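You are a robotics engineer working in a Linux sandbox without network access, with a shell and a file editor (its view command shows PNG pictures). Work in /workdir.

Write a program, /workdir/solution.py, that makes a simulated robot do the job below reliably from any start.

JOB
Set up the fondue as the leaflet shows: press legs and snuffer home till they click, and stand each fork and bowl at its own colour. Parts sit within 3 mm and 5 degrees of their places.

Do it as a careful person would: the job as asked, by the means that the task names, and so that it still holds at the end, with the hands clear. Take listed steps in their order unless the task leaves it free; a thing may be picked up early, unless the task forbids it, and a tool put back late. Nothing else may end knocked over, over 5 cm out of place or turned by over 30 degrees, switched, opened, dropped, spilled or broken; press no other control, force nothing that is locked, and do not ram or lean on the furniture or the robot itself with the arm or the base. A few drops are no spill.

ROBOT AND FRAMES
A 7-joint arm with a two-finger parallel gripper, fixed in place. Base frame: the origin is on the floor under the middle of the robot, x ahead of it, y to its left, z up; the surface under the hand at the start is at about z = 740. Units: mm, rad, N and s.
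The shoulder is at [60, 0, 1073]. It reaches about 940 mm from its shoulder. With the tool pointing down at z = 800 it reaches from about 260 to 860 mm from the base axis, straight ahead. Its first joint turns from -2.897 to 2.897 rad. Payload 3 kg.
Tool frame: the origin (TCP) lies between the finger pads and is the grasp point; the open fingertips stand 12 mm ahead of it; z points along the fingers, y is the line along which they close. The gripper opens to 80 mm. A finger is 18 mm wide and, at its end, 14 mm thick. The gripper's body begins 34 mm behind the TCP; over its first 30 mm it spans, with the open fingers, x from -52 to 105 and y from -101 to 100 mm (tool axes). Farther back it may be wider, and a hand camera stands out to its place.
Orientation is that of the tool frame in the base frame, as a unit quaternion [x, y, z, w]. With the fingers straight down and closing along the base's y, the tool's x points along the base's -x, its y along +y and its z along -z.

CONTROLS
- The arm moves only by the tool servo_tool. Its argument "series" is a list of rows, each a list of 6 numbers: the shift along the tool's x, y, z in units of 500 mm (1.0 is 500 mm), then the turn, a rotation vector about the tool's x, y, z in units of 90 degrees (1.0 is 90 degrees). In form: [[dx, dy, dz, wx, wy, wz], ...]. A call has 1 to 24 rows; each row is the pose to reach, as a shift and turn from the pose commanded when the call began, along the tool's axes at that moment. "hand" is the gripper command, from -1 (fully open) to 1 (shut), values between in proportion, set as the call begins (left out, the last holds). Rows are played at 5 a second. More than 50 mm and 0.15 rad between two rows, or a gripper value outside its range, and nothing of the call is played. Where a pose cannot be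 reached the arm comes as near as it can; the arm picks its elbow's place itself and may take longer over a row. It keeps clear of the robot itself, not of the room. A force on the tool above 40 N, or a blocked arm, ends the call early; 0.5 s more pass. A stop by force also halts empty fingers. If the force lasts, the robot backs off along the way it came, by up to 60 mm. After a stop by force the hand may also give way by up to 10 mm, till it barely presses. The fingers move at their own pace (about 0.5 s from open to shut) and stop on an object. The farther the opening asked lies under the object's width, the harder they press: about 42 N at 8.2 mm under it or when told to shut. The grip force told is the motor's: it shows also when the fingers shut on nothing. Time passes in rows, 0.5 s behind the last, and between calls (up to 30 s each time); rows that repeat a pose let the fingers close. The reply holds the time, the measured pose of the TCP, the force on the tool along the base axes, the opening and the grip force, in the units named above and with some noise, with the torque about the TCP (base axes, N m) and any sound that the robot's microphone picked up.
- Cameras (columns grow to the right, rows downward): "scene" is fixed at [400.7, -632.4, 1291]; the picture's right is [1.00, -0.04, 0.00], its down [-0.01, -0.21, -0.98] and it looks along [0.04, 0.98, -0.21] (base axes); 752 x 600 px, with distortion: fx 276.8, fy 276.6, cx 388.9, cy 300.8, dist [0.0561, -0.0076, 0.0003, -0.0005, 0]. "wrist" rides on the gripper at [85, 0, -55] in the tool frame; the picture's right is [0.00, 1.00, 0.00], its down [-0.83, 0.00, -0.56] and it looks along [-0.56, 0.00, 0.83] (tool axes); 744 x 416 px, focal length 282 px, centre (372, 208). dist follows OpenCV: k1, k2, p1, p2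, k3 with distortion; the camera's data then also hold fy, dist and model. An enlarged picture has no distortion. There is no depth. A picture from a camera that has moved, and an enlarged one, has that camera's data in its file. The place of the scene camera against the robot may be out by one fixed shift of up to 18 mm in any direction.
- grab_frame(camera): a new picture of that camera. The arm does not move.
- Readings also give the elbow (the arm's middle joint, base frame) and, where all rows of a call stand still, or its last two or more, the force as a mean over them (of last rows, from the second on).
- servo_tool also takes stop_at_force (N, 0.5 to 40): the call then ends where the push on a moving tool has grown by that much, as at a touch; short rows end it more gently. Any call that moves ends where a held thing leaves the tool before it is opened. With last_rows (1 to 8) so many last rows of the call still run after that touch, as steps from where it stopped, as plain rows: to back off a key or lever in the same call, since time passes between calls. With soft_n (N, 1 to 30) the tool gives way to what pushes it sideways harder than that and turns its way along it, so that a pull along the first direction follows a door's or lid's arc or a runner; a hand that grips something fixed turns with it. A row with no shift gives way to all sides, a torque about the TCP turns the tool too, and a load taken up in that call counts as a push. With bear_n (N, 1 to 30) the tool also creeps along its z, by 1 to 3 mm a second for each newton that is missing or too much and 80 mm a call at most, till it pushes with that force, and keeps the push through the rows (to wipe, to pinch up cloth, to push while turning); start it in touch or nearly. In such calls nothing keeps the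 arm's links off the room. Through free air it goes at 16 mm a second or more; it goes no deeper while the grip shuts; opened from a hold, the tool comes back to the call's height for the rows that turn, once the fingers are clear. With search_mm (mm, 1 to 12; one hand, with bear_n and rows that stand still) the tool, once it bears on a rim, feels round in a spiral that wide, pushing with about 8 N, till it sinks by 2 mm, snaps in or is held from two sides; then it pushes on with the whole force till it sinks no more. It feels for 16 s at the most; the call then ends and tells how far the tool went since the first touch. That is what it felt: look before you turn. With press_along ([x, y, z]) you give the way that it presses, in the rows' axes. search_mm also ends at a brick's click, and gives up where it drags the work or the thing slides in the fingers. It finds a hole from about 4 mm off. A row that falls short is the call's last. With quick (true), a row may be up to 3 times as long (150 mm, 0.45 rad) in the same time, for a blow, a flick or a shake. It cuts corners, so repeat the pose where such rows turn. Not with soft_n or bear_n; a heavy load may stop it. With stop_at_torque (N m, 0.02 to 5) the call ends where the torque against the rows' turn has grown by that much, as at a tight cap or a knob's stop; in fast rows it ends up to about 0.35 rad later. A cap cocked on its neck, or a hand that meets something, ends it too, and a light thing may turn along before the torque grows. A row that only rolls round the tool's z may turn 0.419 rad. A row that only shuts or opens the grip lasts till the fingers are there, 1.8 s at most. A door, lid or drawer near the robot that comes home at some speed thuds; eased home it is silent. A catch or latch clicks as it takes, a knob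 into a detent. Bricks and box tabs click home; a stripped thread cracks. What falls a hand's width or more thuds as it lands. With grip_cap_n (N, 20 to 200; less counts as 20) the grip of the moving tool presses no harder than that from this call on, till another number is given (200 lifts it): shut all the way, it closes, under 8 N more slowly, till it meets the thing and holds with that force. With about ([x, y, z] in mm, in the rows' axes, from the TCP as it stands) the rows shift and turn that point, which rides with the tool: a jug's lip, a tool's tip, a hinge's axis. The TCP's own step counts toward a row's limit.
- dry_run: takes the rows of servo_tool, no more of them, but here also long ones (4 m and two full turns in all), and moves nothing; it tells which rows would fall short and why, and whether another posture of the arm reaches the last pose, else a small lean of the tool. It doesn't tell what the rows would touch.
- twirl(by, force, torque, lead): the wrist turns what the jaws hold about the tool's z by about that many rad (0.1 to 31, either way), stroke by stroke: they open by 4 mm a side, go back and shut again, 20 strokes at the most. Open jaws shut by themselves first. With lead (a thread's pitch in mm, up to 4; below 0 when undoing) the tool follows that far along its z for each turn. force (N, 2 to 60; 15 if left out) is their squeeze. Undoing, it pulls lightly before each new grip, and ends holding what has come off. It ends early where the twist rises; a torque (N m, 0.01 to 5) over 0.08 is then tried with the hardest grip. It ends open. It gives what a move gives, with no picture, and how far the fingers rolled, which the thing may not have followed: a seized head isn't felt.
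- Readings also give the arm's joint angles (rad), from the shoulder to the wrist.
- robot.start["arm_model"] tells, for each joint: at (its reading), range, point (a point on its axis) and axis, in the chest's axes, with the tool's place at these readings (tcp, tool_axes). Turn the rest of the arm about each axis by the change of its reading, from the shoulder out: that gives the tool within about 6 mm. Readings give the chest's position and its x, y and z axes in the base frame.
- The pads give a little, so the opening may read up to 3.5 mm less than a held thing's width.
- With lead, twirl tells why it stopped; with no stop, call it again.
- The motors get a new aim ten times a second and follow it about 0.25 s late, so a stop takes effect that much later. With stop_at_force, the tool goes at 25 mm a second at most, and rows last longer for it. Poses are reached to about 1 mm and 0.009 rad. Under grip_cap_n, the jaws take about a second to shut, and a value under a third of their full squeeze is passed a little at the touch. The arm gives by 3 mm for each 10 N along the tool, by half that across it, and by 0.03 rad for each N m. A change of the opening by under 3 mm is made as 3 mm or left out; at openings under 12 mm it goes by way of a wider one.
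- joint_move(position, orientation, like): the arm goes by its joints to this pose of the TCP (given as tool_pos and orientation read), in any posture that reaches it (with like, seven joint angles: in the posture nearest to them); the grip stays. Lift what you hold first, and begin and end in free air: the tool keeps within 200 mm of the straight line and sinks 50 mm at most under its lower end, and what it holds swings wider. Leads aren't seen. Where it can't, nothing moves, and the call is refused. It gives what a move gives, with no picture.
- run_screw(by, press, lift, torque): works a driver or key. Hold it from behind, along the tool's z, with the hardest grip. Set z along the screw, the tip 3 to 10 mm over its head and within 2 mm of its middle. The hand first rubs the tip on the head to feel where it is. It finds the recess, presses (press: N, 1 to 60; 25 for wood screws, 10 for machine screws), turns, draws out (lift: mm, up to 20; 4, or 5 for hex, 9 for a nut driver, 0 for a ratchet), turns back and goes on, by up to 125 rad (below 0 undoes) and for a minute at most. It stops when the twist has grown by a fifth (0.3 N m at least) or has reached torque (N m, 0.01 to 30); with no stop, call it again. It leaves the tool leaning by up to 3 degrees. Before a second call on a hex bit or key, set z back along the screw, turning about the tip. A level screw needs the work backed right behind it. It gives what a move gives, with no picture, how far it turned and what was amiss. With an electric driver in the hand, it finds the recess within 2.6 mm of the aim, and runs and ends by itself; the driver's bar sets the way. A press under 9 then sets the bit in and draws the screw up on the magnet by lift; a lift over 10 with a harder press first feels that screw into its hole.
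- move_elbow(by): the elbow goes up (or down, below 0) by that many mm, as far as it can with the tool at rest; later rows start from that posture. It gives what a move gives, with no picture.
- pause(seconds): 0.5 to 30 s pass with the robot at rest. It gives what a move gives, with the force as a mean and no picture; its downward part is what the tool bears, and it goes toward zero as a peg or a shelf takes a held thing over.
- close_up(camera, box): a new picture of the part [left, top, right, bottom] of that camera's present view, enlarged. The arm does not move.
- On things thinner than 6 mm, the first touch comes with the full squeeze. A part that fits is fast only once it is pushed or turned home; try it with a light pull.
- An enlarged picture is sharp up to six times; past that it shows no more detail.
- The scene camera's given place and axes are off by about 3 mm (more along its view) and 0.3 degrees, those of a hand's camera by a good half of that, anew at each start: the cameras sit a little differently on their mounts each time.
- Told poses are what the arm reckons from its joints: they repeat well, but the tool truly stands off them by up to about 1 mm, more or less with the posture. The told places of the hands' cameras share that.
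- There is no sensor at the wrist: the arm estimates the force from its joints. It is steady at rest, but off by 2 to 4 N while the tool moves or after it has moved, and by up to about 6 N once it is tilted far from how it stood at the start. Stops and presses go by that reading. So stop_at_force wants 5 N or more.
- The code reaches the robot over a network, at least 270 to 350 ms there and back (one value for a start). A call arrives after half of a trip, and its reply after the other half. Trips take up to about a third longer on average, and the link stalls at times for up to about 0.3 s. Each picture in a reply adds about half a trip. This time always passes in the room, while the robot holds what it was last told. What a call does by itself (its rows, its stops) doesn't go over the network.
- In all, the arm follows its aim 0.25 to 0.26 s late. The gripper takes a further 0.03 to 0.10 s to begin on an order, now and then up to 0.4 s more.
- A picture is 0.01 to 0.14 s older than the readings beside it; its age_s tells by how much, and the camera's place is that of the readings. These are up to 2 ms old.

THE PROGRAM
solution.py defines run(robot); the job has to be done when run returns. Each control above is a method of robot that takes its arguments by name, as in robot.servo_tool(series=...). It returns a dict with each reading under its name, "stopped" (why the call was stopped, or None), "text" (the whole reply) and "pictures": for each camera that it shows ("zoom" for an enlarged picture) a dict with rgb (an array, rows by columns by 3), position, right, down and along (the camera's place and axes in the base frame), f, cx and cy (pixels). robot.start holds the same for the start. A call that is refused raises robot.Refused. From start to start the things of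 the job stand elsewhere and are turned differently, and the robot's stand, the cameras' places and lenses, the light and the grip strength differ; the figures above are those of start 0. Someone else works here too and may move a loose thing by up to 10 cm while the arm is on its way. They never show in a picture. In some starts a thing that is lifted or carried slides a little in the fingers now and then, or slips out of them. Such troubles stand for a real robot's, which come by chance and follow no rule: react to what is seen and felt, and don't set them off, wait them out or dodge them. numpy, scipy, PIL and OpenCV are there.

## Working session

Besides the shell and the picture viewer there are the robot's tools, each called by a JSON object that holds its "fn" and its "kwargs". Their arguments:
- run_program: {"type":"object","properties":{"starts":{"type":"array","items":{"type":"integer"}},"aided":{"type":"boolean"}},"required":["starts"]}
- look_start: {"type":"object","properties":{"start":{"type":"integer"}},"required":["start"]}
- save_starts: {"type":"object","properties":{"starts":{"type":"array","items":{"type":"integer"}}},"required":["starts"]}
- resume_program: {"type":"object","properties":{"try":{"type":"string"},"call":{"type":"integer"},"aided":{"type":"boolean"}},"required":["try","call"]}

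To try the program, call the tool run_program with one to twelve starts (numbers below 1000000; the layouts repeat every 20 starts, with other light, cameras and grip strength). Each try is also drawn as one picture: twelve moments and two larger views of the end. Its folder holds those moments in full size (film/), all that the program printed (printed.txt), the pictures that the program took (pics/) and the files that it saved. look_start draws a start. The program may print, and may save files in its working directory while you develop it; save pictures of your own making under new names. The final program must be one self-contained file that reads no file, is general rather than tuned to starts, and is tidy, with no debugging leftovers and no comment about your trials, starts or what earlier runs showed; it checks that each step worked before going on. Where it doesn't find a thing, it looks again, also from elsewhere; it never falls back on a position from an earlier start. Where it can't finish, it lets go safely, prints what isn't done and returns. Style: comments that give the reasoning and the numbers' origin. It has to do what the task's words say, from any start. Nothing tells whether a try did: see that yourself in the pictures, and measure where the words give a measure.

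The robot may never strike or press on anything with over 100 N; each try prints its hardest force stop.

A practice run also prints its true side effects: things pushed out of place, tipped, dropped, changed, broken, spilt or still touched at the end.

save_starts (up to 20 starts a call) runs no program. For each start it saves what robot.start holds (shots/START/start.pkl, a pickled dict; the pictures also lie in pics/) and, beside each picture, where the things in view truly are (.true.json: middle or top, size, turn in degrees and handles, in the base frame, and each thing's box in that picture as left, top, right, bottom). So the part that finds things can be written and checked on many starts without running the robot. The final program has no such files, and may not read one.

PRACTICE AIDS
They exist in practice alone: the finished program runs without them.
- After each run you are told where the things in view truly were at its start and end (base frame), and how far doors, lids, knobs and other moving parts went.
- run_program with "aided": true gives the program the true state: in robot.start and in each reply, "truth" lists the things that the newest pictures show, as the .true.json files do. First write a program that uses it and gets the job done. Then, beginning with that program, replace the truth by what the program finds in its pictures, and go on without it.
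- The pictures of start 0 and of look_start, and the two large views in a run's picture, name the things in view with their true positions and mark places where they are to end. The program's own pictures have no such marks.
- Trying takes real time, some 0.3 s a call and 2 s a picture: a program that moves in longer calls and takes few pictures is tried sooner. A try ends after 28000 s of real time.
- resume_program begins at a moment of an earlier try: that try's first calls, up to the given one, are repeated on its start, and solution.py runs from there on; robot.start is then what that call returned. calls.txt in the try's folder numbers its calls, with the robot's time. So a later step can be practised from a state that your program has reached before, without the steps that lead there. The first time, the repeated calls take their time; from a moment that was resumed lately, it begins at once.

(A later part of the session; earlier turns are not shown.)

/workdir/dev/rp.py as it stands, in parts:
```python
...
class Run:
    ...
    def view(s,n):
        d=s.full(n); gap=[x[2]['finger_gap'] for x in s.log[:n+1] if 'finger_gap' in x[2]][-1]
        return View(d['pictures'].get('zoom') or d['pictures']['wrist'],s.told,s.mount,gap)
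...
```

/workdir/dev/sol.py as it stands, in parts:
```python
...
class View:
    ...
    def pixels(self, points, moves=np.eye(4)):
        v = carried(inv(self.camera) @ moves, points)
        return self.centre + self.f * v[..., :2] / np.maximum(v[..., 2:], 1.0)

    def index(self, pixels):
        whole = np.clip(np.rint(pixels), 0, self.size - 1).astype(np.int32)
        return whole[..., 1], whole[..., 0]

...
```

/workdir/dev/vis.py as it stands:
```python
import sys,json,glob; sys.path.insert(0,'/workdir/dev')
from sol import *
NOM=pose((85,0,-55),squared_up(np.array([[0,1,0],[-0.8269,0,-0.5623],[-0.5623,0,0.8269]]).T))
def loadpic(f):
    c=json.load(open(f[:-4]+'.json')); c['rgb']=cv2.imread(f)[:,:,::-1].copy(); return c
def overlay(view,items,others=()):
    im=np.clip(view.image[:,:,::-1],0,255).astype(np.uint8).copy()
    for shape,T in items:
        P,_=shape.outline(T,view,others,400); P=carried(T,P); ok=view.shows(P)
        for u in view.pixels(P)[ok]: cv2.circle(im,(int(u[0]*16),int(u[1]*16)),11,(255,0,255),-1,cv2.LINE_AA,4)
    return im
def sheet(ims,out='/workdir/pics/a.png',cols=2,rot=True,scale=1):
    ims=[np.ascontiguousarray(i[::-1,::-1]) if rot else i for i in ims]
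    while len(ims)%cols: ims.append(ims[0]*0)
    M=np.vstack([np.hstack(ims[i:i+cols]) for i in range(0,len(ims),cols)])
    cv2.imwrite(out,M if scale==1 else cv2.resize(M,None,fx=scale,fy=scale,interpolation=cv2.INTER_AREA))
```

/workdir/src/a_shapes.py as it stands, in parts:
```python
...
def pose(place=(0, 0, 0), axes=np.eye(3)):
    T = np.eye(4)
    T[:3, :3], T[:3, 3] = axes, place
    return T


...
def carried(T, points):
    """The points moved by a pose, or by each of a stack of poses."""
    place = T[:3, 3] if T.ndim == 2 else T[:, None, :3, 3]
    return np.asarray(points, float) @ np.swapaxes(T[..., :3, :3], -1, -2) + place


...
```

```bash
cd /workdir; cat src/b_vision.py src/e_scene.py
```

```text
# ---------------------------------------------------------------------------------------------
# Seeing
# ---------------------------------------------------------------------------------------------

# Hue (degrees, from and to) and least saturation of the paints. The gaps leave room for a colour
# cast; the wooden table and board lie between red and yellow.
PAINTS = {"red": (-25, 14, 0.42), "yellow": (36, 66, 0.55), "green": (62, 170, 0.18),
          "blue": (185, 240, 0.25), "purple": (255, 345, 0.22)}


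def finger_corners(gap, side):
    """Tool-frame corners of a finger's tip and of its shank, measured in side views."""
    def ring(z, half, *faces):
        return [(x, side * (gap / 2 + y), z) for x in (-half, half) for y in faces]
    return (ring(11.5, 9, 0, 14) + ring(-6, 9, 0, 14),
            ring(-6, 9, 7, 14) + ring(-22, 10.5, 13, 26) + ring(-36, 10.5, 13, 26))


def camera_pose(picture):
    axes = np.c_[picture["right"], picture["down"], picture["along"]]
    return pose(picture["position"], squared_up(axes))


class View:
    """One picture with its camera. `tool` is where the tool was when it was taken."""

    def __init__(self, picture, told_mount, mount, gap):
        self.tool = camera_pose(picture) @ inv(told_mount)
        self.f = picture["f"]
        self.centre = np.array([picture["cx"], picture["cy"]]) - 0.5  # as an array index
        self.image = cv2.GaussianBlur(np.asarray(picture["rgb"], np.float32), (0, 0), 0.8)
        self.size = np.array(self.image.shape[1::-1])
        self.cache = {}
        self.remount(mount)
        self.open = np.ones(self.image.shape[:2], np.uint8)
        self.open[:2], self.open[-2:], self.open[:, :2], self.open[:, -2:] = 0, 0, 0, 0
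        for side in (-1, 1):
            for corners in finger_corners(gap, side):
                self.cover(carried(self.tool, corners))

    def cover(self, corners):
        """Takes a convex body, with a narrow border, out of the part of the picture that counts."""
        if self.depth(corners).min() > 10:
            hull = cv2.convexHull(self.pixels(corners).astype(np.int32))
            cv2.fillConvexPoly(self.open, hull, 0)
            cv2.polylines(self.open, [hull], True, 0, int(self.f / 70))

    def without(self, things):
        """The view with these things covered, so that they can't be taken for something else.
        The board's top stays, since a part may lie on it."""
        view = copy(self)
        view.open, view.cache = self.open.copy(), {}
        for thing in things:
            for chunk in thing.shape.chunks:
                if np.ptp(chunk[:, 0]) < 200:
                    view.cover(carried(thing.pose, chunk))
        return view

    def overlapping(self, things, points):
        """Those of the things that share some of the picture with the points."""
        at = self.pixels(points)
        boxes = [self.pixels(thing.hull) for thing in things]
        return [thing for thing, box in zip(things, boxes)
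                if (box.min(0) < at.max(0) + 20).all() and (box.max(0) > at.min(0) - 20).all()]

    def remount(self, mount):
        self.camera = self.tool @ mount
        self.eye = self.camera[:3, 3]

    def depth(self, points):
        return np.maximum((points - self.eye) @ self.camera[:3, 2], 1.0)

    def pixels(self, points, moves=np.eye(4)):
        v = carried(inv(self.camera) @ moves, points)
        return self.centre + self.f * v[..., :2] / np.maximum(v[..., 2:], 1.0)

    def index(self, pixels):
        whole = np.clip(np.rint(pixels), 0, self.size - 1).astype(np.int32)
        return whole[..., 1], whole[..., 0]

    def shows(self, points):
        """Whether the points are in the picture and not behind a finger."""
        return self.open[self.index(self.pixels(points))] > 0

    def normals(self, points, steps):
        along = unit(self.pixels(points + 0.1 * steps) - self.pixels(points))
        return np.stack([along[..., 1], -along[..., 0]], -1)

    def painted(self, colour):
        """How strongly each pixel shows this colour; 0 where it can't be of it."""
        if colour not in self.cache:
            hue, saturation, value = cv2.split(cv2.cvtColor(self.image / 255, cv2.COLOR_RGB2HSV))
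            if colour in PAINTS:
                first, last, least = PAINTS[colour]
                paint = saturation * ((hue - first) % 360 < last - first) * (saturation > least)
            elif colour == "dark":
                paint = (1 - value) * (saturation < 0.45) * (value < 0.52)
            else:
                paint = value * (saturation < 0.38) * (value > 0.35)
            self.cache[colour] = paint * self.open
        return self.cache[colour]

    def edge_field(self, width):
        """Per pixel the doubled direction of the colour gradient, with a length that nears 1 at
        any clear edge. So an outline scores by how much of it lies on edges of its own direction,
        not by their contrast. `width` (pixels) is how far off an edge still counts."""
        level = int(np.clip(np.round(2 * np.log2(max(width, 1))), 0, 7))
        if level not in self.cache:
            blur = 2 ** (level / 2)
            image = cv2.GaussianBlur(self.image, (0, 0), 0.45 * blur) if level else self.image
            gx, gy = (cv2.Sobel(image, -1, *d) * (blur ** 0.7 / 8) for d in ((1, 0), (0, 1)))
            xx, yy, xy = (gx * gx).sum(2), (gy * gy).sum(2), (gx * gy).sum(2)
            # A gradient of 5 grey levels per pixel, well above the grain, counts half.
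            self.cache[level] = (np.dstack([xx - yy, 2 * xy])
                                 * (self.open / (xx + yy + 25))[..., None]).astype(np.float32)
        return self.cache[level]

    def edges_near(self, pixels, normals, reach):
        """The sub-pixel place of the best edge within reach along each normal, and if found."""
        steps = np.arange(-np.ceil(reach.max()) - 1, np.ceil(reach.max()) + 1.1, 0.5)
        at = (pixels[:, None] + steps[:, None] * normals[:, None]).astype(np.float32)
        profile = cv2.remap(self.image, at[..., 0], at[..., 1], cv2.INTER_LINEAR,
                            borderMode=cv2.BORDER_REPLICATE)
        slope, steps = norm(profile[:, 2:] - profile[:, :-2], axis=2), steps[1:-1]
        peak = (slope[:, 1:-1] >= slope[:, :-2]) & (slope[:, 1:-1] > slope[:, 2:])
        off = steps[1:-1] / reach[:, None]
        merit = np.sqrt(slope[:, 1:-1]) * np.exp(-off ** 2) * peak * (abs(off) < 1.1)
        k, i = merit.argmax(1) + 1, np.arange(len(pixels))
        a, b, c = slope[i, k - 1], slope[i, k], slope[i, k + 1]
        shift = steps[k] + 0.25 * (a - c) / np.minimum(a - 2 * b + c, -1e-6)
        return pixels + shift[:, None] * normals, (merit.max(1) > 0) & (b > 3)


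def scores(view, shape, T, moves, slack, others=(), most=240):
    """How well the shape matches at T moved by each of the moves: about 0 for no match, 0.5 to
    0.9 for a true one. Edges may be off by slack (mm). What is out of sight lowers it a little."""
    points, steps = shape.outline(T, view, others, most)
    if len(points) < 8:
        return np.zeros(len(moves))
    points = carried(T, points)
    n = view.normals(points, steps @ T[:3, :3].T)
    doubled = np.c_[n[:, 0] ** 2 - n[:, 1] ** 2, 2 * n[:, 0] * n[:, 1]].astype(np.float32)
    field = view.edge_field(slack * view.f / np.median(view.depth(points)))
    at = view.index(view.pixels(points, moves))
    # The ends of a long thin part weigh more than its flanks, which match any straight edge.
    weights = 1 / (1 + 0.9 * doubled @ doubled.mean(0))
    weights /= weights.mean()
    score = (np.einsum("kmc,mc->k", field[at], doubled * weights[:, None])
             / np.maximum(view.open[at] @ weights + 4, 0.45 * min(len(points), 160)))
    if shape.colour:
        paint, spots = view.painted(shape.colour), carried(T, shape.spots)
        at = view.index(view.pixels(spots[in_sight(spots, view.eye, others)], moves))
        share = ((paint[at] > 0).sum(1) + 0.5) / (view.open[at].sum(1) + 0.5)
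        score *= np.interp(share, (0, 0.55), (0.3, 1))  # glare may wash out some of the spots
        if len(shape.halo):
            strength = paint[at].sum(1) / np.maximum((paint[at] > 0).sum(1), 1)
            at = view.index(view.pixels(carried(T, shape.halo), moves))
            alike = (paint[at] > 0.85 * strength[:, None]).sum(1) / (view.open[at].sum(1) + 1)
            score *= np.interp(alike, (0.07, 0.4), (1, 0.3))
    return score


def score(view, shape, T, others=()):
    return scores(view, shape, T, np.eye(4)[None], 0.3, others, 1500)[0]


def grid(reach, step):
    """Level shifts."""
    a = np.arange(-np.ceil(reach / step), np.ceil(reach / step) + 0.5) * step
    return np.array([(x, y, 0) for x in a for y in a])


def sweep(view, shape, postures, centre, reach, step, count):
    """The best distinct matches within reach of centre; postures are poses over the origin.
    The outline changes little over a tile of 60 mm, so it is worked out once for each tile."""
    tile, found = grid(30, step), []
    for offset in grid(max(reach - 30, 0), 60):
        for posture in postures:
            T = shifted(posture, offset + (centre[0], centre[1], 0))
            probes = carried(T, shape.probe) + tile
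            mask = view.painted(shape.colour) if shape.colour else view.open
            shifts = tile[(mask[view.index(view.pixels(probes))] > 0)
                          & (norm(tile + offset, axis=1) < reach)]
            if len(shifts):
                values = scores(view, shape, T, stacked(shifts), step, most=130)
                for _ in range(3):
                    k = values.argmax()
                    found.append((values[k], shifted(T, shifts[k])))
                    values[norm(shifts - shifts[k], axis=1) < 10] = -1
    best = []
    for value, T in sorted(found, key=lambda f: -f[0]):
        if len(best) < count and value > 0.15 and all(
                norm(carried(T, shape.middle) - carried(B, shape.middle)) > 10
                or T[:3, 2] @ B[:3, 2] < 0.9 for B in best):
            best.append(T)
    return best


def match(views, shape, T, spread, others, frame):
    """The pose near T that matches the views best. spread is how far it may plausibly be off:
    three shifts and three turns in `frame`. Poses are scattered that widely, then ever more
    closely round the best so far; a plain fit would settle on the first shadow or highlight."""
    spread, random, x = np.array(spread, float), np.random.default_rng(0), np.zeros((1, 6))
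    hull = carried(inv(frame) @ T, shape.hull[::5])

    def moves(x):
        return frame @ stacked(x[:, :3] * spread[:3], x[:, 3:] * spread[3:]) @ inv(frame)

    stray = max(norm(carried(inv(frame) @ move @ frame, hull) - hull, axis=1).mean()
                for move in moves(np.eye(6)))
    for width in (1.2, 0.6, 0.3, 0.15, 0.08):
        x = np.vstack([x, *(x + width * random.normal(size=(1800 // len(x), *x.shape)))])
        values = np.mean([scores(view, shape, T, moves(x), 0.4 * width * stray, others)
                          for view in views], 0) - 0.003 * (x ** 2).sum(1)
        best = []
        for _ in range(12):
            best.append(x[values.argmax()])
            values[norm(x - best[-1], axis=1) < 1.2 * width] = -np.inf
        x = np.array(best)
    return fit(views, shape, moves(x[:1])[0] @ T, spread, others, frame, (0.8, 0.5))


def fit(views, shape, T, spread, others, frame, reaches):
    """Least-squares pose of the shape on the edges within each of the reaches (mm) in turn."""
    spread, inside, x = np.array(spread, float), inv(frame) @ T, np.zeros(6)

    def placed(x):
        return frame @ pose(x[:3] * spread[:3], turn(x[3:] * spread[3:])) @ inside

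    def misses(x):
        return np.concatenate([((view.pixels(carried(placed(x), p)) - e) * n).sum(1) / blur
                               for view, p, e, n, blur in pairs])

    for reach in reaches:
        now, pairs = placed(x), []
        for view in views:
            points, steps = shape.outline(now, view, others)
            seen = view.shows(carried(now, points))
            if seen.sum() >= 8:
                points, world = points[seen], carried(now, points[seen])
                n = view.normals(world, steps[seen] @ now[:3, :3].T)
                scale = view.f / view.depth(world)
                edge, ok = view.edges_near(view.pixels(world), n, np.maximum(reach * scale, 1.5))
                # An edge is good to 0.3 pixels, and the model to 0.1 mm.
                pairs.append((view, points[ok], edge[ok], n[ok], np.hypot(0.3, 0.1 * scale[ok])))
        if sum(len(pair[1]) for pair in pairs) < 8:
            break
        for _ in range(4):
            r = misses(x)
            J = np.array([(misses(x + 1e-3 * d) - r) / 1e-3 for d in np.eye(6)]).T
            # Strays count little, and neighbours err alike: some 40 points are independent.
            w = min(1, 40 / len(r)) / (1 + (r / max(2, 2.5 * np.median(abs(r)))) ** 2)
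            x = x - np.linalg.solve(J.T @ (J * w[:, None]) + np.eye(6), J.T @ (r * w) + x)
    return placed(x)


# ---------------------------------------------------------------------------------------------
# The parts, how each is held, and what is known of them
# ---------------------------------------------------------------------------------------------

# tool: its pose in the part's frame; width: of what is pinched; opening: for coming down over it.
Grip = namedtuple("Grip", "cost tool width opening")
ROUND = 48  # how many turns about its axis are tried for a part that may stand any way round


def flank_grips(height, width, opening, tilts, outs=(0,), cost=0.0):
    """Grips across a round part's axis, the first tilt being the best. `out` draws the hand back
    from the axis: for room beside the stove, or for the fingertips over a part that lies flat."""
    return [Grip(cost + abs(tilt - tilts[0]) / 20 + out / 8,
                 tool_pose((-np.sign(tilt) * out, 0, height), 0, tilt * DEG), width, opening)
            for tilt in tilts for out in outs if tilt or not out]


def wall_grips(radius, height, width, opening, bearings, flare=0):
    """Grips from above along the wall of a part that is too wide for the fingers."""
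    return [Grip(abs(a - bearings[0]) / 40,
                 spin(a * DEG) @ pose((radius, 0, height), turn((0, flare * DEG, 0)))
                 @ tool_pose((0, 0, 0), side * DEG), width, opening)
            for a in bearings for side in (90, -90)]


class Part(Thing):
    """base, offset: its seat, as the thing that carries it and the place on that (board's axes).
    entry: how far above the seat it first meets that thing. folds: in how many ways it fits.
    rest: its height as it is laid out; girth: its axis's height if it can lie on its side."""

    def __init__(self, name, shape, base, offset, entry, grips, folds=ROUND, clicks=False,
                 rest=TRAY, girth=None):
        super().__init__(name, shape)
        self.base, self.offset, self.entry, self.grips = base, np.array(offset), entry, grips
        self.folds, self.clicks, self.rest, self.girth = folds, clicks, rest, girth
        # How it looks as it is laid out, after a fall, and in the hand.
        self.packed = self.loose = self.in_hand = shape
        self.untouched = True  # it rests as it was laid out, so its height and tilt are known
        self.last_pose, self.view, self.done = None, None, False
        self.disproved, self.failed_picks = [], []
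        self.needs = [base] if isinstance(base, Part) else []
        # How it may be off on its seat (see fit), and the point about which it turns there.
        self.play, self.pivot = (2, 2, 0.7, 0.02, 0.02, 0.03), shape.probe


def make_parts(board, tubes, coasters):
    """The parts in the leaflet's order. Forks and bowls are taken from the far end of their rows,
    so that none has to be carried over one that stands already."""
    burner = Part("burner", BURNER, board, UP * DECK, 6,
                  flank_grips(23, 56, 74, (0, 15, -15, 30, -30, 45, -45)), girth=28)
    snuffer = Part("snuffer", SNUFFER, burner, UP * 26, 9,
                   flank_grips(25.5, 16, 36, (0,)) + flank_grips(27.5, 16, 36, (12, -12), cost=1)
                   + flank_grips(13, 56, 72, (0, 15, -15, 30, -30, 45, -45), cost=2), clicks=True)
    leg_grips = (flank_grips(64, 13, 28, (0, 12, -12, 24, -24, 36, -36))
                 + flank_grips(58, 13, 28, (-45, 45, -60), (8.5,), cost=2))
    legs = [Part(f"leg {i + 1}", LEG, board, socket + UP * 21, 8, leg_grips, clicks=True, girth=6.5)
            for i, socket in enumerate(SOCKETS)]
    for leg in legs:
        leg.packed = LEG_IN_CUP
    ring = Part("ring", RING, board, UP * 97, 8, wall_grips(62, 10, 22, 34, (0, 20, -20)),
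                folds=4, rest=RAILS)
    ring.needs = legs
    pot = Part("pot", POT, ring, UP * 3, 6,
               wall_grips(63.9, 68, 3.4, 24, (90, 65, 115, 40, 140), flare=3), folds=2)
    # With the camera on the handle's side, it looks down along the upright fork at the tube.
    # In the rack the handles are 19 mm apart, so an opening of 17.5 centres a finger between them.
    fork_grips = (flank_grips(174, 12, 17.5, (-70, -62), (2, 8.5))
                  + flank_grips(174, 12, 15, (-70,), (2,), cost=2))
    forks = [Part(f"{colour} fork", fork_shape(colour), board, place + UP * DECK, 55, fork_grips,
                  rest=24, girth=6) for colour, place in tubes]
    for fork in forks:
        fork.packed = fork.loose = fork_shape(fork.shape.colour, lies=True)
        fork.in_hand = HELD_FORK
        fork.play, fork.pivot = (1, 1, 0.3, 0.06, 0.06, 0.01), UP * 27
    bowl_grips = flank_grips(29, 56, 68, (30, 24), (4,)) + flank_grips(29, 56, 68, (-46,), (4,), 1)
    bowls = [Part(f"{colour} bowl", bowl_shape(colour), board, place + UP * DECK, 6, bowl_grips)
             for colour, place in coasters]
    return [burner, snuffer, *legs, ring, pot, *forks, *bowls]


# How far a pose may be off (see fit): on a known level face, or resting in any way.
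ROUGH = (5, 5, 4, 1e-4, 1e-4, 0.04)
LEVEL = (3, 3, 0.5, 0.003, 0.003, 0.05)
ASKEW = (3, 3, 4, 0.1, 0.1, 0.1)
MATCH, SURE = 0.45, 0.66  # the least score of a true match, and one that no false match reaches


class Scene:
    """What is known about the table."""

    def __init__(self, shoulder):
        self.shoulder = shoulder
        self.board, self.parts, self.fittings = Thing("board", BOARD), [], []
        self.floor_spots = []  # where wide parts stood on a tray's bare floor

    @property
    def forks(self):
        return self.parts[8:14]

    def things(self, but=None):
        return [thing for thing in (self.board, *self.parts, *self.fittings)
                if thing.pose is not None and thing is not but]

    def relief(self, but=None):
        """A part that is being looked for still counts where it was last."""
        lost = [Thing(part.name, part.shape, part.last_pose) for part in self.parts
                if part.last_pose is not None]
        return Relief(self.board.pose, self.things(but) + lost, self.shoulder)

    def seat(self, part, like=None):
        """Where the part belongs; of the ways it fits there, the one nearest to `like`."""
        axes = self.board.pose[:3, :3]
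        if like is not None:
            angle = turn_vector(axes.T @ upright(like)[:3, :3])[2]
            off = 0 if part.folds == ROUND else wrapped(angle, 2 * np.pi / part.folds)
            axes = axes @ turn(UP * (angle - off))
        return pose(part.base.pose[:3, 3] + self.board.pose[:3, :3] @ part.offset, axes)

    def vacant_spots(self, part):
        """Poses on the trays at which a part with a wide foot can stand now."""
        return [T for T in self.floor_spots if part.shape.solids[0, 4] > 20 and not any(
            norm(other.hull[:, :2] - T[:2, 3], axis=1).min() < 45 for other in self.things())]

    def shift(self, thing, T):
        """Gives a thing a new pose; what has been set on it goes along."""
        for part in self.parts:
            if part.done and part.base is thing:
                self.shift(part, T @ inv(thing.pose) @ part.pose)
        thing.pose = T

    def refined(self, views, thing, T, spread, shape=None, frame=None):
        """The thing's pose near T, and its score in the last view."""
        shape = shape or thing.shape
        frame = pose(carried(T, shape.probe)) if frame is None else frame
        others = [other for other in self.things(thing)
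                  if not (shape is LEG_IN_CUP and other.shape is CUP)
                  and any(view.overlapping([other], carried(T, shape.hull)) for view in views)]
        T = match(views, shape, T, spread, others, frame)
        return T, score(views[-1], shape, T, others)

    def ruled_out(self, part, T):
        """Whether the part can't be at T: something else is there, or a look has disproved it."""
        axis = carried(T, np.outer(np.linspace(0.1, 0.9, 9), UP * part.shape.height))
        return (axis[:, 2].min() < self.board.pose[2, 3] - 3
                or any(other.shape.holds(carried(inv(other.pose), axis), 2).mean() > 0.3
                       for other in self.things(part) if other.shape is not CUP)
                or any(norm(axis[4] - place) < 12 for place in part.disproved))

    def postures(self, part, anyhow):
        """The ways in which the part may rest, as poses with its probe over the origin."""
        table, yaw = self.board.pose[2, 3], bearing(self.board.pose[:3, 0])
        floors = [TRAY / 2, DECK] if anyhow else []
        turns = np.arange(0, 360, 7.5) * DEG
        spins = [0] if part.folds == ROUND else turns[:ROUND // part.folds:2]
        if part.entry > 20:  # a fork cannot stand on its tines
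            found = [lying(yaw + a, table + part.rest)
                     for a in (turns if anyhow else np.arange(-102, -77, 4) * DEG)]
        else:
            found = [spin(yaw + a, UP * (table + z)) for a in spins for z in {part.rest, *floors}]
        if anyhow:
            found += [spin(yaw + a, UP * self.seat(part)[2, 3]) for a in spins]
        if part.girth:
            found += [lying(a, table + z + part.girth) for a in turns for z in floors]
        return [shifted(T, -carried(T, part.shape.probe) * (1, 1, 0)) for T in found]

    def candidates(self, view, part, centre, reach, anyhow):
        """Likely poses of the part within reach of centre, with their scores, the best first."""
        shape, view = part.loose if anyhow else part.packed, view.without(self.things(part))
        found = [self.refined([view], part, T, ASKEW if anyhow else LEVEL, shape)
                 for T in sweep(view, shape, self.postures(part, anyhow), centre, reach,
                                3.3 if anyhow else 2.5, 6)]
        return sorted((f for f in found if not self.ruled_out(part, f[0])), key=lambda f: -f[1])


def places_by_colour(views, board, places, spots, colours):
    """Pairs each colour with the place on the board whose spots show the most of it."""
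    votes = np.zeros((len(places), len(colours)))
    for view in views:
        for i, place in enumerate(places):
            at = view.index(view.pixels(carried(board, place + spots)))
            votes[i] += [np.mean(view.painted(colour)[at] > 0) for colour in colours]
    return [(colours[k], places[i]) for i, k in zip(*linear_sum_assignment(-votes))]


def calibrated(views, board, told_mount):
    """The board's pose and the camera's true mount that best explain all views. In each view the
    board is first fitted freely; its edges' pixels there are what is to be explained."""
    seen = []
    for view in views:
        T = match([view], BOARD, board, (4, 4, 4, 0.01, 0.01, 0.02), (), board)
        T = fit([view], BOARD, T, (6, 6, 6, 0.03, 0.03, 0.03), (), T, (1.5, 0.8))
        points = BOARD.outline(T, view, most=100)[0]
        points = points[view.shows(carried(T, points))]
        if score(view, BOARD, T) > 0.7 * MATCH:
            seen.append((view, points, view.pixels(carried(T, points))))

    def unpacked(x):
        # The mount is good to about 1.5 mm and 0.003 rad; the board lies level.
        return (shifted(board, 10 * x[:3]) @ spin(0.05 * x[3]),
                told_mount @ pose(1.5 * x[4:7], turn(0.003 * x[7:])))

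    def misses(x):
        T, mount = unpacked(x)
        out = [x]
        for view, points, pixels in seen:
            view.remount(mount)
            # All of a view's points share the error of the arm's pose, about half a pixel.
            out.append((view.pixels(carried(T, points)) - pixels).ravel()
                       / (0.5 * np.sqrt(len(points) / 4)))
        return np.concatenate(out)

    return unpacked(least_squares(misses, np.zeros(10)).x)
```

```bash
cd /workdir; ls runs/028_start24 | grep -v '^ov' | head; for s in 24 26 31; do echo == $s; grep -n -m1 -B12 -A6 "MISHAP in take it is not where" runs/028_start$s/printed.txt | cut -c1-220; done; cat dev/rp.py
```

```text
calls.txt
film
film.png
log.pkl
pics
printed.txt
solution.py
== 24
88-[117 408s]    see board v117 (0.0 -0.2 0.2 lean 0.0 yaw -0) score 0.88 moved [-0.2 -0.2  0.2]
89-[118 411s]   aligned off [-0.3  0.5 17.7] lean 0.4
90-[119 414s]     servo_tool STOP stopped in row 10: the force on the tool changed by as much as was asked; t [] z 827.6 gap 12.7
91-[120 418s]     servo_tool STOP stopped in row 7: the force on the tool changed by as much as was asked; th [] z 827.6 gap 12.7
92-[121 422s]     servo_tool STOP stopped in row 8: the force on the tool changed by as much as was asked; th ['heard: snap'] z 826.3 gap 12.7
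93-[121 422s]   put off [-0.1  0.7  0. ]
94-[125 428s]    see board v125 (-0.0 0.1 -0.1 lean 0.0 yaw 0) score 0.90 moved [ 0.   0.  -0.1]
95-[125 429s]    see leg 2 v125 (43.0 44.5 21.5 lean 1.2 yaw 1) score 0.81 moved [-0.2  1.   0.5]
96-[125 429s]   at seat True off [0.1 0.2 0.5] lean 1.2
97-[125 429s]   SITS leg 2 True off [0.1 0.2 0.5]
98-[125 431s] PLAN leg 3 (372.3 99.0 4.0 lean 0.4 yaw -7) 2.1s cost 1.57 grip 0.00 pick (372.3 99.4 68.0 lean 179.6 yaw 0) end (-43.9 -43.8 155.1 lean 180.0 yaw -0) n 2
99-[130 438s]    see leg 3 v130 (373.5 99.5 4.9 lean 0.2 yaw -0) score 0.44 moved [ 1.2 -0.5  0.9]
100:[130 438s] MISHAP in take it is not where it was
101-leg 3: it is not where it was
102-[136 454s]    cand leg 3 v136 9.8s (524.9 97.2 22.5 lean 101.3 yaw -89) 0.50 | (439.8 97.3 20.7 lean 78.7 yaw 89) 0.50 | (521.8 97.8 38.2 lean 101.3 yaw -90) 0.48
103-[137 462s]    cand leg 3 v137 2.2s (418.3 53.3 16.8 lean 11.0 yaw 0) 0.64 | (441.0 55.9 14.3 lean 79.1 yaw 92) 0.45 | (525.0 56.4 22.6 lean 103.2 yaw -88) 0.37
104-[140 469s]    see leg 3 v140 (418.6 51.1 -7.4 lean 3.2 yaw -1) score 0.05 moved [ -1.3  -1.8 -24.2]
105-[143 484s]    cand leg 3 v143 12.1s (334.1 -60.4 29.0 lean 89.9 yaw -130) 0.37 | (283.6 124.2 40.5 lean 92.7 yaw 77) 0.33 | (364.9 105.3 29.2 lean 87.3 yaw -102) 0.33
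106-[144 492s]    cand leg 3 v144 4.3s (302.4 -117.2 32.0 lean 91.2 yaw -89) 0.66 | (225.9 -109.3 32.4 lean 88.6 yaw 91) 0.66 | (222.6 -100.8 40.7 lean 104.4 yaw 75) 0.63
== 26
83-[112 367s]    see board v112 (0.1 0.2 0.3 lean 0.0 yaw -0) score 0.85 moved [0.2 0.1 0.3]
84-[113 369s]   aligned off [-0.1  0.2 17.8] lean 0.2
85-[114 374s]     servo_tool STOP stopped in row 12: the force on the tool changed by as much as was asked; t [] z 829.5 gap 12.9
86-[115 378s]     servo_tool STOP stopped in row 8: the force on the tool changed by as much as was asked; th [] z 829.5 gap 12.9
87-[116 382s]     servo_tool STOP stopped in row 10: the force on the tool changed by as much as was asked; t ['heard: snap'] z 827.9 gap 12.9
88-[116 382s]   put off [ 1.   1.  -0.1]
89-[120 388s]    see board v120 (-0.1 0.6 -0.2 lean 0.0 yaw 0) score 0.87 moved [ 0.3  0.4 -0.2]
90-[120 388s]    see leg 2 v120 (42.9 44.6 21.8 lean 1.4 yaw -2) score 0.61 moved [-0.1  1.2  0.8]
91-[120 388s]   at seat True off [0.1 0.2 0.8] lean 1.4
92-[120 388s]   SITS leg 2 True off [0.1 0.2 0.8]
93-[120 395s] PLAN leg 3 (373.4 98.2 5.0 lean 0.4 yaw 4) 6.8s cost 2.31 grip 0.60 pick (373.4 98.7 69.0 lean 168.3 yaw -138) end (-43.8 -43.8 155.5 lean 168.0 yaw -135) n 2
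94-[125 404s]    see leg 3 v125 (373.1 98.8 4.7 lean 0.2 yaw -0) score 0.41 moved [ 0.3  0.6 -0.3]
95:[125 404s] MISHAP in take it is not where it was
96-leg 3: it is not where it was
97-[131 420s]    cand leg 3 v131 6.6s (526.6 98.7 27.1 lean 109.8 yaw -90) 0.54 | (520.0 99.2 31.4 lean 95.8 yaw -90) 0.48 | (437.9 98.3 19.3 lean 84.4 yaw 90) 0.47
98-[132 430s]    cand leg 3 v132 5.5s (447.7 95.8 -2.0 lean 68.1 yaw 93) 0.46 | (520.9 99.8 32.5 lean 100.2 yaw -89) 0.42 | (437.0 98.4 21.3 lean 79.7 yaw 90) 0.41
99-[133 436s]    cand leg 3 v133 2.2s (302.0 220.8 18.2 lean 92.6 yaw 91) 0.19 | (351.1 137.4 -3.0 lean 84.9 yaw -90) 0.18 | (302.0 220.1 18.7 lean 84.1 yaw 88) 0.18
100-[136 452s]    cand leg 3 v136 9.8s (303.3 125.6 32.9 lean 107.2 yaw 104) 0.66 | (384.6 156.5 11.6 lean 86.8 yaw 89) 0.55 | (380.6 123.6 33.2 lean 96.9 yaw -96) 0.52
101-[137 459s]    cand leg 3 v137 3.7s (305.1 144.8 28.2 lean 80.9 yaw 80) 0.55 | (379.6 140.9 12.0 lean 71.0 yaw -74) 0.54 | (384.3 141.8 9.4 lean 95.6 yaw -97) 0.52
== 31
73-[98 358s]    held leg 2 v98 shift [-0.4  0.1  1.1] turn [ 0.2 -0.6  0.2] score 0.64 (41.9 44.5 38.9 lean 0.8 yaw -1)
74-[98 359s]    see board v98 (-0.0 -0.2 0.1 lean 0.0 yaw -0) score 0.90 moved [-0.2 -0.1  0.1]
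75-[99 361s]   aligned off [ 0.4  0.2 18.3] lean 0.2
76-[100 365s]     servo_tool STOP stopped in row 11: the force on the tool changed by as much as was asked; t [] z 827.7 gap 12.6
77-[101 368s]     servo_tool STOP stopped in row 7: the force on the tool changed by as much as was asked; th ['heard: snap'] z 826.6 gap 12.6
78-[101 368s]   put off [ 1.  -0.3  0.5]
79-[105 374s]    see board v105 (0.2 0.2 -0.1 lean 0.0 yaw 0) score 0.92 moved [ 0.2  0.  -0.1]
80-[105 374s]    see leg 2 v105 (43.1 44.5 21.4 lean 1.1 yaw 0) score 0.80 moved [-0.1  1.   0.4]
81-[105 374s]   at seat True off [0.1 0.2 0.4] lean 1.1
82-[105 374s]   SITS leg 2 True off [0.1 0.2 0.4]
83-[105 386s] PLAN leg 3 (372.9 97.5 5.7 lean 0.6 yaw -1) 12.1s cost 2.29 grip 0.60 pick (372.6 98.0 69.7 lean 168.1 yaw -143) end (-43.8 -43.8 155.1 lean 168.0 yaw -142) n 2
84-[110 398s]    see leg 3 v110 (372.6 98.7 5.1 lean 0.5 yaw -6) score 0.44 moved [ 0.7  1.  -0.6]
85:[110 398s] MISHAP in take it is not where it was
86-leg 3: it is not where it was
87-[116 414s]    cand leg 3 v116 8.2s (301.4 220.6 17.2 lean 84.8 yaw 88) 0.41 | (301.9 223.6 9.9 lean 86.6 yaw 89) 0.40 | (385.7 221.8 14.6 lean 91.8 yaw -91) 0.39
88-[117 427s]    cand leg 3 v117 7.2s (270.6 134.6 24.5 lean 93.1 yaw 90) 0.29 | (269.4 134.6 25.1 lean 93.1 yaw 90) 0.29 | (353.6 134.9 19.7 lean 85.7 yaw -90) 0.28
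89-[118 434s]    cand leg 3 v118 2.5s (378.8 46.6 30.8 lean 94.4 yaw 1) 0.33 | (381.8 37.1 11.7 lean 91.0 yaw 0) 0.33 | (380.8 -39.5 20.9 lean 88.4 yaw -180) 0.33
90-[119 441s]    cand leg 3 v119 4.4s (437.9 18.2 19.8 lean 96.4 yaw 176) 0.33 | (376.2 134.8 32.3 lean 113.4 yaw 90) 0.32 | (382.1 -50.8 0.5 lean 85.9 yaw 179) 0.31
91-[122 456s]    cand leg 3 v122 8.4s (302.9 123.6 33.3 lean 105.9 yaw 105) 0.69 | (302.6 142.3 10.5 lean 100.3 yaw 90) 0.66 | (382.5 141.6 10.7 lean 84.4 yaw -87) 0.66
"""offline access to a run's log"""
from vis import *
import pickle,time
np.set_printoptions(precision=2,suppress=True,linewidth=200)
def load_log(d):
    out=[]
    with open(d+'/log.pkl','rb') as f:
        while True:
            try: x=pickle.load(f)
            except EOFError: return out
            if isinstance(x,list): return x
            out.append(x)
class Run:
    def __init__(s,name):
        s.dir=glob.glob('/workdir/runs/%03d_*'%name)[0] if isinstance(name,int) else name
        s.log=load_log(s.dir)
        class R: start=s.full(0)
        s.job=Job(R()); s.told=s.job.arm.told_mount
        import re
        m=re.search(r'BOARD \[(.*?)\] (\S+) mount \[(.*?)\] \[(.*?)\]',open(s.dir+'/printed.txt').read())
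        f=lambda x:np.array(x.split(),float)
        s.B=spin(float(m[2])*DEG,f(m[1])); s.iB=inv(s.B); s.mount=s.told@pose(f(m[3]),turn(f(m[4])))
        s.job.board.pose=s.B; s.job.arm.mount=s.mount; s.scene=s.job.scene
        s.scene.parts=s.P=make_parts(s.job.board,list(zip(FORK_COLOURS,TUBES)),list(zip(BOWL_COLOURS,COASTERS)))
    def full(s,n):
        d=dict(s.log[n][2]); d['pictures']={k:dict(v,rgb=cv2.imdecode(v['rgb'],1)) for k,v in d.get('pictures',{}).items()}; return d
    def view(s,n):
        d=s.full(n); gap=[x[2]['finger_gap'] for x in s.log[:n+1] if 'finger_gap' in x[2]][-1]
        return View(d['pictures'].get('zoom') or d['pictures']['wrist'],s.told,s.mount,gap)
    def b(s,T):
        L=s.iB@T; return '(%.1f %.1f %.1f lean %.1f yaw %.1f)'%(*L[:3,3],lean(L)/DEG,bearing(L[:3,0])/DEG)
```

```bash
cd /workdir; dev/x <<'E'
import cv2,numpy as np
a=[cv2.imread('/workdir/runs/028_start%d/ov%03d.jpg'%x) for x in ((24,130),(26,125),(31,110),(24,137))]
cv2.imwrite('/tmp/a.png',np.vstack([np.hstack(a[:2]),np.hstack(a[2:])]))
E
grep -h "see leg . v" runs/028_start*/printed.txt | awk '{print $0}' | grep -E "\((37|41)[0-9]\.. (3|4|9|10)" | sed 's/.*see//' | awk '{print $1,$2,$(NF-5),$(NF-4),$(NF-3)}' | head -0; for s in 12 13 20 24 26 29 30 31 34 36; do echo -n "$s: "; grep -A2 "PLAN leg" runs/028_start$s/printed.txt | grep "see leg" | head -8 | grep -o "score [0-9.]*" | tr '\n' ' '; echo; done
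```

```text
12: score 0.61 score 0.53 score 0.66 score 0.57 score 0.57 score 0.54 score 0.56 score 0.53 
13: score 0.62 score 0.44 score 0.66 score 0.47 score 0.55 score 0.37 score 0.59 score 0.63 
20: score 0.64 score 0.55 score 0.66 score 0.47 score 0.58 score 0.37 score 0.55 score 0.49 
24: score 0.55 score 0.47 score 0.64 score 0.53 score 0.44 score 0.64 score 0.57 
26: score 0.52 score 0.49 score 0.61 score 0.53 score 0.41 score 0.62 score 0.66 score 0.38 
29: score 0.70 score 0.46 score 0.73 score 0.44 score 0.53 score 0.40 score 0.59 score 0.49 
30: score 0.58 score 0.54 score 0.68 score 0.60 score 0.56 score 0.59 score 0.69 score 0.59 
31: score 0.56 score 0.53 score 0.56 score 0.46 score 0.44 score 0.58 score 0.63 
34: score 0.55 score 0.44 score 0.58 score 0.45 score 0.48 score 0.50 score 0.51 score 0.48 
36: score 0.49 score 0.53 score 0.61 score 0.54 score 0.50 score 0.67 score 0.51 score 0.55 
```

View /tmp/a.png

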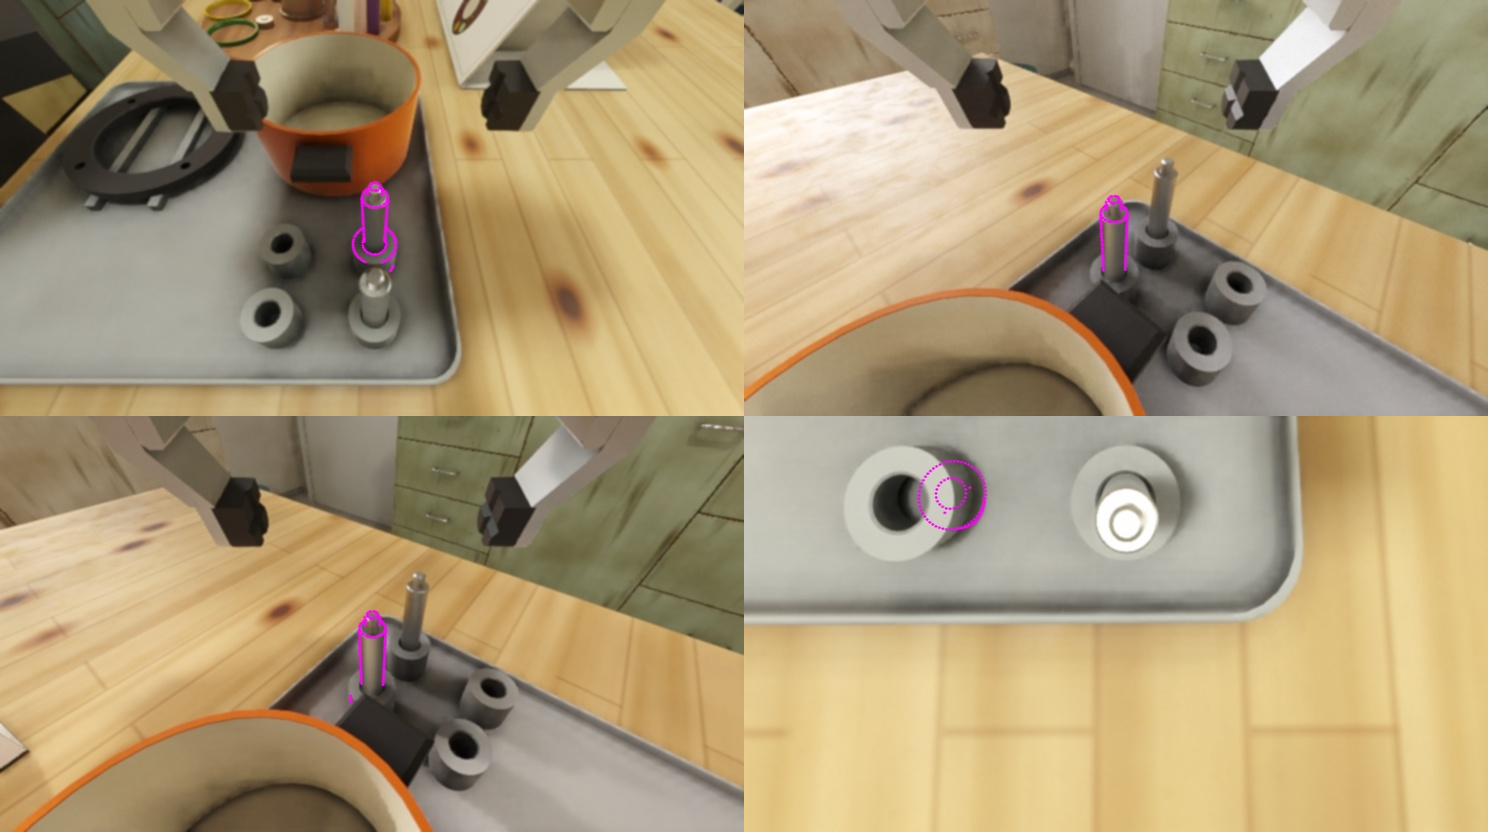

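```bash
cd /workdir; for s in 12 24 26 30 34 36; do grep -m1 -B3 "MISHAP in take it is not between" runs/028_start$s/printed.txt | cut -c1-170; done; echo; grep -B2 "MISHAP in take it is not between" runs/028_start{36,29,12,30,31,13}/printed.txt | grep "see yellow" | cut -c10-190
```

```text
[21 184s] PLAN burner (395.0 -135.3 3.6 lean 0.1 yaw -0) 4.2s cost 1.18 grip 0.00 pick (395.0 -135.2 26.6 lean 179.9 yaw -98) end (-0.0 0.0 80.0 lean 180.0 yaw -98) n 2
[25 195s]    see burner v25 (395.0 -134.3 3.6 lean 0.2 yaw -1) score 0.86 moved [0.7 0.7 0. ]
[29 203s]    see burner v29 (395.0 -134.4 4.0 lean 0.2 yaw -2) score 0.25 moved [-0.1 -0.1  0.4]
[29 203s] MISHAP in take it is not between the fingers
[21 196s] PLAN burner (394.5 -135.1 3.7 lean 0.1 yaw 0) 1.2s cost 1.16 grip 0.00 pick (394.5 -135.2 26.7 lean 179.9 yaw -97) end (0.0 -0.0 80.0 lean 180.0 yaw -98) n 2
[25 206s]    see burner v25 (394.8 -135.3 3.8 lean 0.2 yaw 0) score 0.85 moved [ 0.1 -0.3  0.1]
[28 212s]    see burner v28 (395.0 -135.3 3.9 lean 0.2 yaw 0) score 0.27 moved [ 0.1 -0.1  0.1]
[28 212s] MISHAP in take it is not between the fingers
[22 175s] PLAN burner (395.1 -134.2 3.6 lean 0.1 yaw 1) 1.3s cost 1.19 grip 0.00 pick (395.1 -134.2 26.6 lean 179.9 yaw -97) end (-0.0 -0.0 80.0 lean 180.0 yaw -98) n 2
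[26 184s]    see burner v26 (395.5 -133.6 3.7 lean 0.2 yaw 0) score 0.82 moved [0.7 0.1 0.1]
[30 192s]    see burner v30 (395.4 -133.7 3.9 lean 0.3 yaw 1) score 0.27 moved [-0.1 -0.1  0.2]
[30 192s] MISHAP in take it is not between the fingers
[21 191s] PLAN burner (398.2 -120.1 3.6 lean 0.2 yaw -0) 4.4s cost 1.15 grip 0.00 pick (398.2 -120.2 26.6 lean 179.8 yaw -98) end (-0.0 -0.0 80.0 lean 180.0 yaw -98) n 2
[25 201s]    see burner v25 (398.7 -119.8 3.6 lean 0.3 yaw -1) score 0.87 moved [ 0.5 -0.1  0. ]
[28 208s]    see burner v28 (398.6 -120.0 4.0 lean 0.3 yaw -1) score 0.24 moved [-0.1 -0.   0.4]
[28 208s] MISHAP in take it is not between the fingers
[31 217s] PLAN burner (391.7 -135.8 3.3 lean 0.2 yaw -0) 9.2s cost 1.35 grip 0.00 pick (391.7 -135.8 26.3 lean 179.8 yaw -83) end (-0.0 0.0 80.0 lean 180.0 yaw -82) n 2
[35 227s]    see burner v35 (391.5 -135.2 3.6 lean 0.3 yaw -1) score 0.83 moved [0.6 0.2 0.2]
[39 234s]    see burner v39 (391.6 -135.3 3.9 lean 0.2 yaw -1) score 0.25 moved [-0.  -0.1  0.4]
[39 234s] MISHAP in take it is not between the fingers
[25 194s] PLAN burner (394.9 -135.7 3.8 lean 0.0 yaw 0) 1.1s cost 1.13 grip 0.00 pick (394.9 -135.7 26.8 lean 180.0 yaw -82) end (-0.0 0.0 80.0 lean 180.0 yaw -82) n 2
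[29 203s]    see burner v29 (394.8 -135.6 3.8 lean 0.2 yaw 1) score 0.78 moved [-0.1  0.1 -0.1]
[33 210s]    see burner v33 (395.0 -135.7 4.0 lean 0.2 yaw 2) score 0.27 moved [ 0.1 -0.2  0.2]
[33 210s] MISHAP in take it is not between the fingers

start36/printed.txt-[938 2337s]    see yellow bowl v938 (-220.7 -18.2 3.0 lean 0.3 yaw -4) score 0.87 moved [ 0.1  0.6 -0.3]
start36/printed.txt-[942 2343s]    see yellow bowl v942 (-221.1 -18.7 3.5 lean 0.2 yaw -7) score 0.24 moved [-0.6 -0.1  0.5]
start36/printed.txt-[957 2371s]    see yellow bowl v957 (-220.4 -18.4 3.3 lean 0.4 yaw -2) score 0.87 moved [ 0.6 -0.4 -0.3]
start36/printed.txt-[961 2378s]    see yellow bowl v961 (-220.9 -18.5 3.9 lean 1.0 yaw -14) score 0.23 moved [-0.4  0.2  0.6]
start36/printed.txt-[974 2405s]    see yellow bowl v974 (-220.8 -18.2 3.0 lean 0.4 yaw -5) score 0.85 moved [ 0.4 -0.4 -0.1]
start36/printed.txt-[978 2411s]    see yellow bowl v978 (-221.3 -19.0 3.8 lean 0.9 yaw -5) score 0.24 moved [-1.  -0.2  0.8]
start36/printed.txt-[993 2439s]    see yellow bowl v993 (-220.5 -18.1 3.2 lean 0.4 yaw 2) score 0.88 moved [ 1.  -0.4 -0.2]
start36/printed.txt-[997 2445s]    see yellow bowl v997 (-221.2 -19.1 4.0 lean 0.6 yaw -5) score 0.26 moved [-1.1 -0.2  0.8]
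start36/printed.txt-[1012 2474s]    see yellow bowl v1012 (-220.4 -18.4 3.3 lean 0.4 yaw 1) score 0.87 moved [ 0.5 -0.6  0. ]
start36/printed.txt-[1016 2481s]    see yellow bowl v1016 (-220.7 -18.5 3.6 lean 0.6 yaw 7) score 0.19 moved [-0.3  0.1  0.3]
start36/printed.txt-[1029 2507s]    see yellow bowl v1029 (-220.5 -18.4 3.4 lean 0.5 yaw 1) score 0.88 moved [ 0.5 -0.3  0. ]
start36/printed.txt-[1033 2514s]    see yellow bowl v1033 (-220.9 -18.5 4.0 lean 1.1 yaw 11) score 0.27 moved [-0.4  0.2  0.6]
start29/printed.txt-[1367 3012s]    see yellow bowl v1367 (-211.8 -40.0 3.5 lean 0.2 yaw -1) score 0.91 moved [ 0.6  4.  -0.2]
start29/printed.txt-[1371 3018s]    see yellow bowl v1371 (-211.8 -40.1 3.7 lean 0.2 yaw -1) score 0.23 moved [-0.1 -0.   0.1]
start29/printed.txt-[1386 3052s]    see yellow bowl v1386 (-212.0 -39.7 3.4 lean 0.4 yaw 0) score 0.91 moved [1.1 0.5 0. ]
start29/printed.txt-[1390 3058s]    see yellow bowl v1390 (-211.9 -39.9 3.7 lean 0.6 yaw 5) score 0.24 moved [-0.3 -0.1  0.3]
start12/printed.txt-[882 2249s]    see yellow bowl v882 (-208.5 -18.3 3.1 lean 0.3 yaw 0) score 0.92 moved [-0.4  3.2 -0.5]
start12/printed.txt-[886 2256s]    see yellow bowl v886 (-209.1 -18.8 3.7 lean 0.2 yaw 4) score 0.18 moved [-0.8 -0.   0.6]
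start12/printed.txt-[904 2301s]    see yellow bowl v904 (-208.5 -18.2 3.2 lean 0.3 yaw -1) score 0.88 moved [ 0.8 -0.2 -0.2]
start12/printed.txt-[908 2309s]    see yellow bowl v908 (-209.3 -18.3 3.7 lean 0.3 yaw 4) score 0.30 moved [-0.6  0.5  0.5]
start30/printed.txt-[1143 3503s]    see yellow bowl v1143 (-212.0 -24.7 3.9 lean 0.2 yaw -2) score 0.87 moved [-0.3  2.6 -0.6]
start30/printed.txt-[1147 3510s]    see yellow bowl v1147 (-212.2 -24.9 4.2 lean 0.2 yaw -2) score 0.26 moved [-0.3  0.   0.3]
start31/printed.txt-[1285 3572s]    see yellow bowl v1285 (-207.1 -35.4 4.6 lean 0.2 yaw 3) score 0.88 moved [0.4 3.6 0.9]
start31/printed.txt-[1289 3577s]    see yellow bowl v1289 (-207.7 -35.9 5.2 lean 0.2 yaw 3) score 0.15 moved [-0.8  0.   0.6]
start13/printed.txt-[722 1959s]    see yellow fork v722 (20.0 117.3 19.9 lean 6.4 yaw 85) score 0.27 moved [ 1.5  2.5 -0.1]
start13/printed.txt-[1073 2786s]    see yellow bowl v1073 (-210.5 -32.3 2.8 lean 0.4 yaw -0) score 0.88 moved [ 1.6  1.2 -0.3]
start13/printed.txt-[1077 2792s]    see yellow bowl v1077 (-211.3 -32.5 3.4 lean 0.3 yaw -1) score 0.21 moved [-0.2  0.7  0.6]
```

```bash
cd /workdir; dev/x <<'E'
import cv2,numpy as np
a=[cv2.imread('/workdir/runs/028_start%d/ov%03d.jpg'%x) for x in ((12,29),(24,28),(36,942),(29,1371),(31,1289),(13,722))]
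cv2.imwrite('/tmp/a.png',np.vstack([np.hstack(a[:2]),np.hstack(a[2:4]),np.hstack(a[4:])]))
from rp import *
for s,n,k in ((12,29,0),(24,28,0),(36,942,15),(29,1371,15),(31,1289,15)):
    r=Run('/workdir/runs/028_start%d'%s); v=r.view(n)
    import re
    l=[l for l in open(r.dir+'/printed.txt') if ' v%d '%n in l and 'see' in l][-1]
    x=[float(t) for t in re.search(r'\((\S+) (\S+) (\S+) lean',l).groups()]
    T=r.B@pose(x); sh=r.P[k].shape
    sp=carried(T,sh.spots); at=v.index(v.pixels(sp))
    hsv=cv2.cvtColor(v.image/255,cv2.COLOR_RGB2HSV)
    print(s,n,sh.colour,v.open[at]); print(hsv[at].T.round(2))
E
```

```text
12 29 blue [1 1 1 1 1 1 1 1 1]
[[195.34 213.59 208.41 139.81 322.33  98.36 203.64 208.29 210.94]
 [  0.01   0.18   0.04   0.     0.     0.     0.02   0.08   0.19]
 [  1.     0.54   0.87   1.     1.     1.     0.98   0.75   0.55]]
24 28 blue [1 1 1 1 1 1 1 1 1]
[[ 84.42 193.73  87.27  80.03  76.29  74.4   88.02 163.7  195.89]
 [  0.04   0.11   0.05   0.04   0.04   0.04   0.04   0.05   0.15]
 [  0.8    0.43   0.74   0.89   0.9    0.83   0.72   0.57   0.41]]
36 942 yellow [1 1 1 1 1 1 1 1 1 1 1 1 1 1 1]
[[33.68 34.61 33.86 34.01 33.94 34.54 33.53 32.88 33.85 31.93 35.18 34.95 31.06 28.33 32.94]
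 [ 0.73  0.97  0.75  0.58  0.59  0.76  0.91  0.75  0.81  0.45  0.68  0.59  0.41  0.36  0.42]
 [ 0.45  0.39  0.44  0.48  0.49  0.44  0.36  0.36  0.43  0.52  0.43  0.46  0.58  0.55  0.27]]
29 1371 yellow [1 1 1 1 1 1 1 1 1 1 1 1 1 1 1]
[[35.17 34.8  34.28 35.19 34.28 34.11 34.99 34.05 33.75 34.5  34.83 34.2  31.7  34.63 34.8 ]
 [ 0.84  0.91  0.9   0.84  0.98  0.97  0.84  0.35  0.56  0.88  0.9   0.7   0.4   0.48  0.64]
 [ 0.36  0.3   0.32  0.36  0.3   0.29  0.36  0.41  0.33  0.34  0.33  0.29  0.27  0.4   0.4 ]]
31 1289 yellow [1 1 1 1 1 1 1 1 1 1 1 1 1 1 1]
[[34.41 34.27 33.55 33.66 32.4  34.5  35.94 31.47 32.87 33.61 35.01 35.18 35.87 53.65 41.58]
 [ 0.74  0.89  0.76  0.67  0.65  0.81  0.97  0.72  0.77  0.52  0.24  0.19  0.17  0.32  0.47]
 [ 0.36  0.32  0.37  0.34  0.37  0.32  0.3   0.32  0.37  0.35  0.62  0.68  0.78  0.44  0.33]]
```

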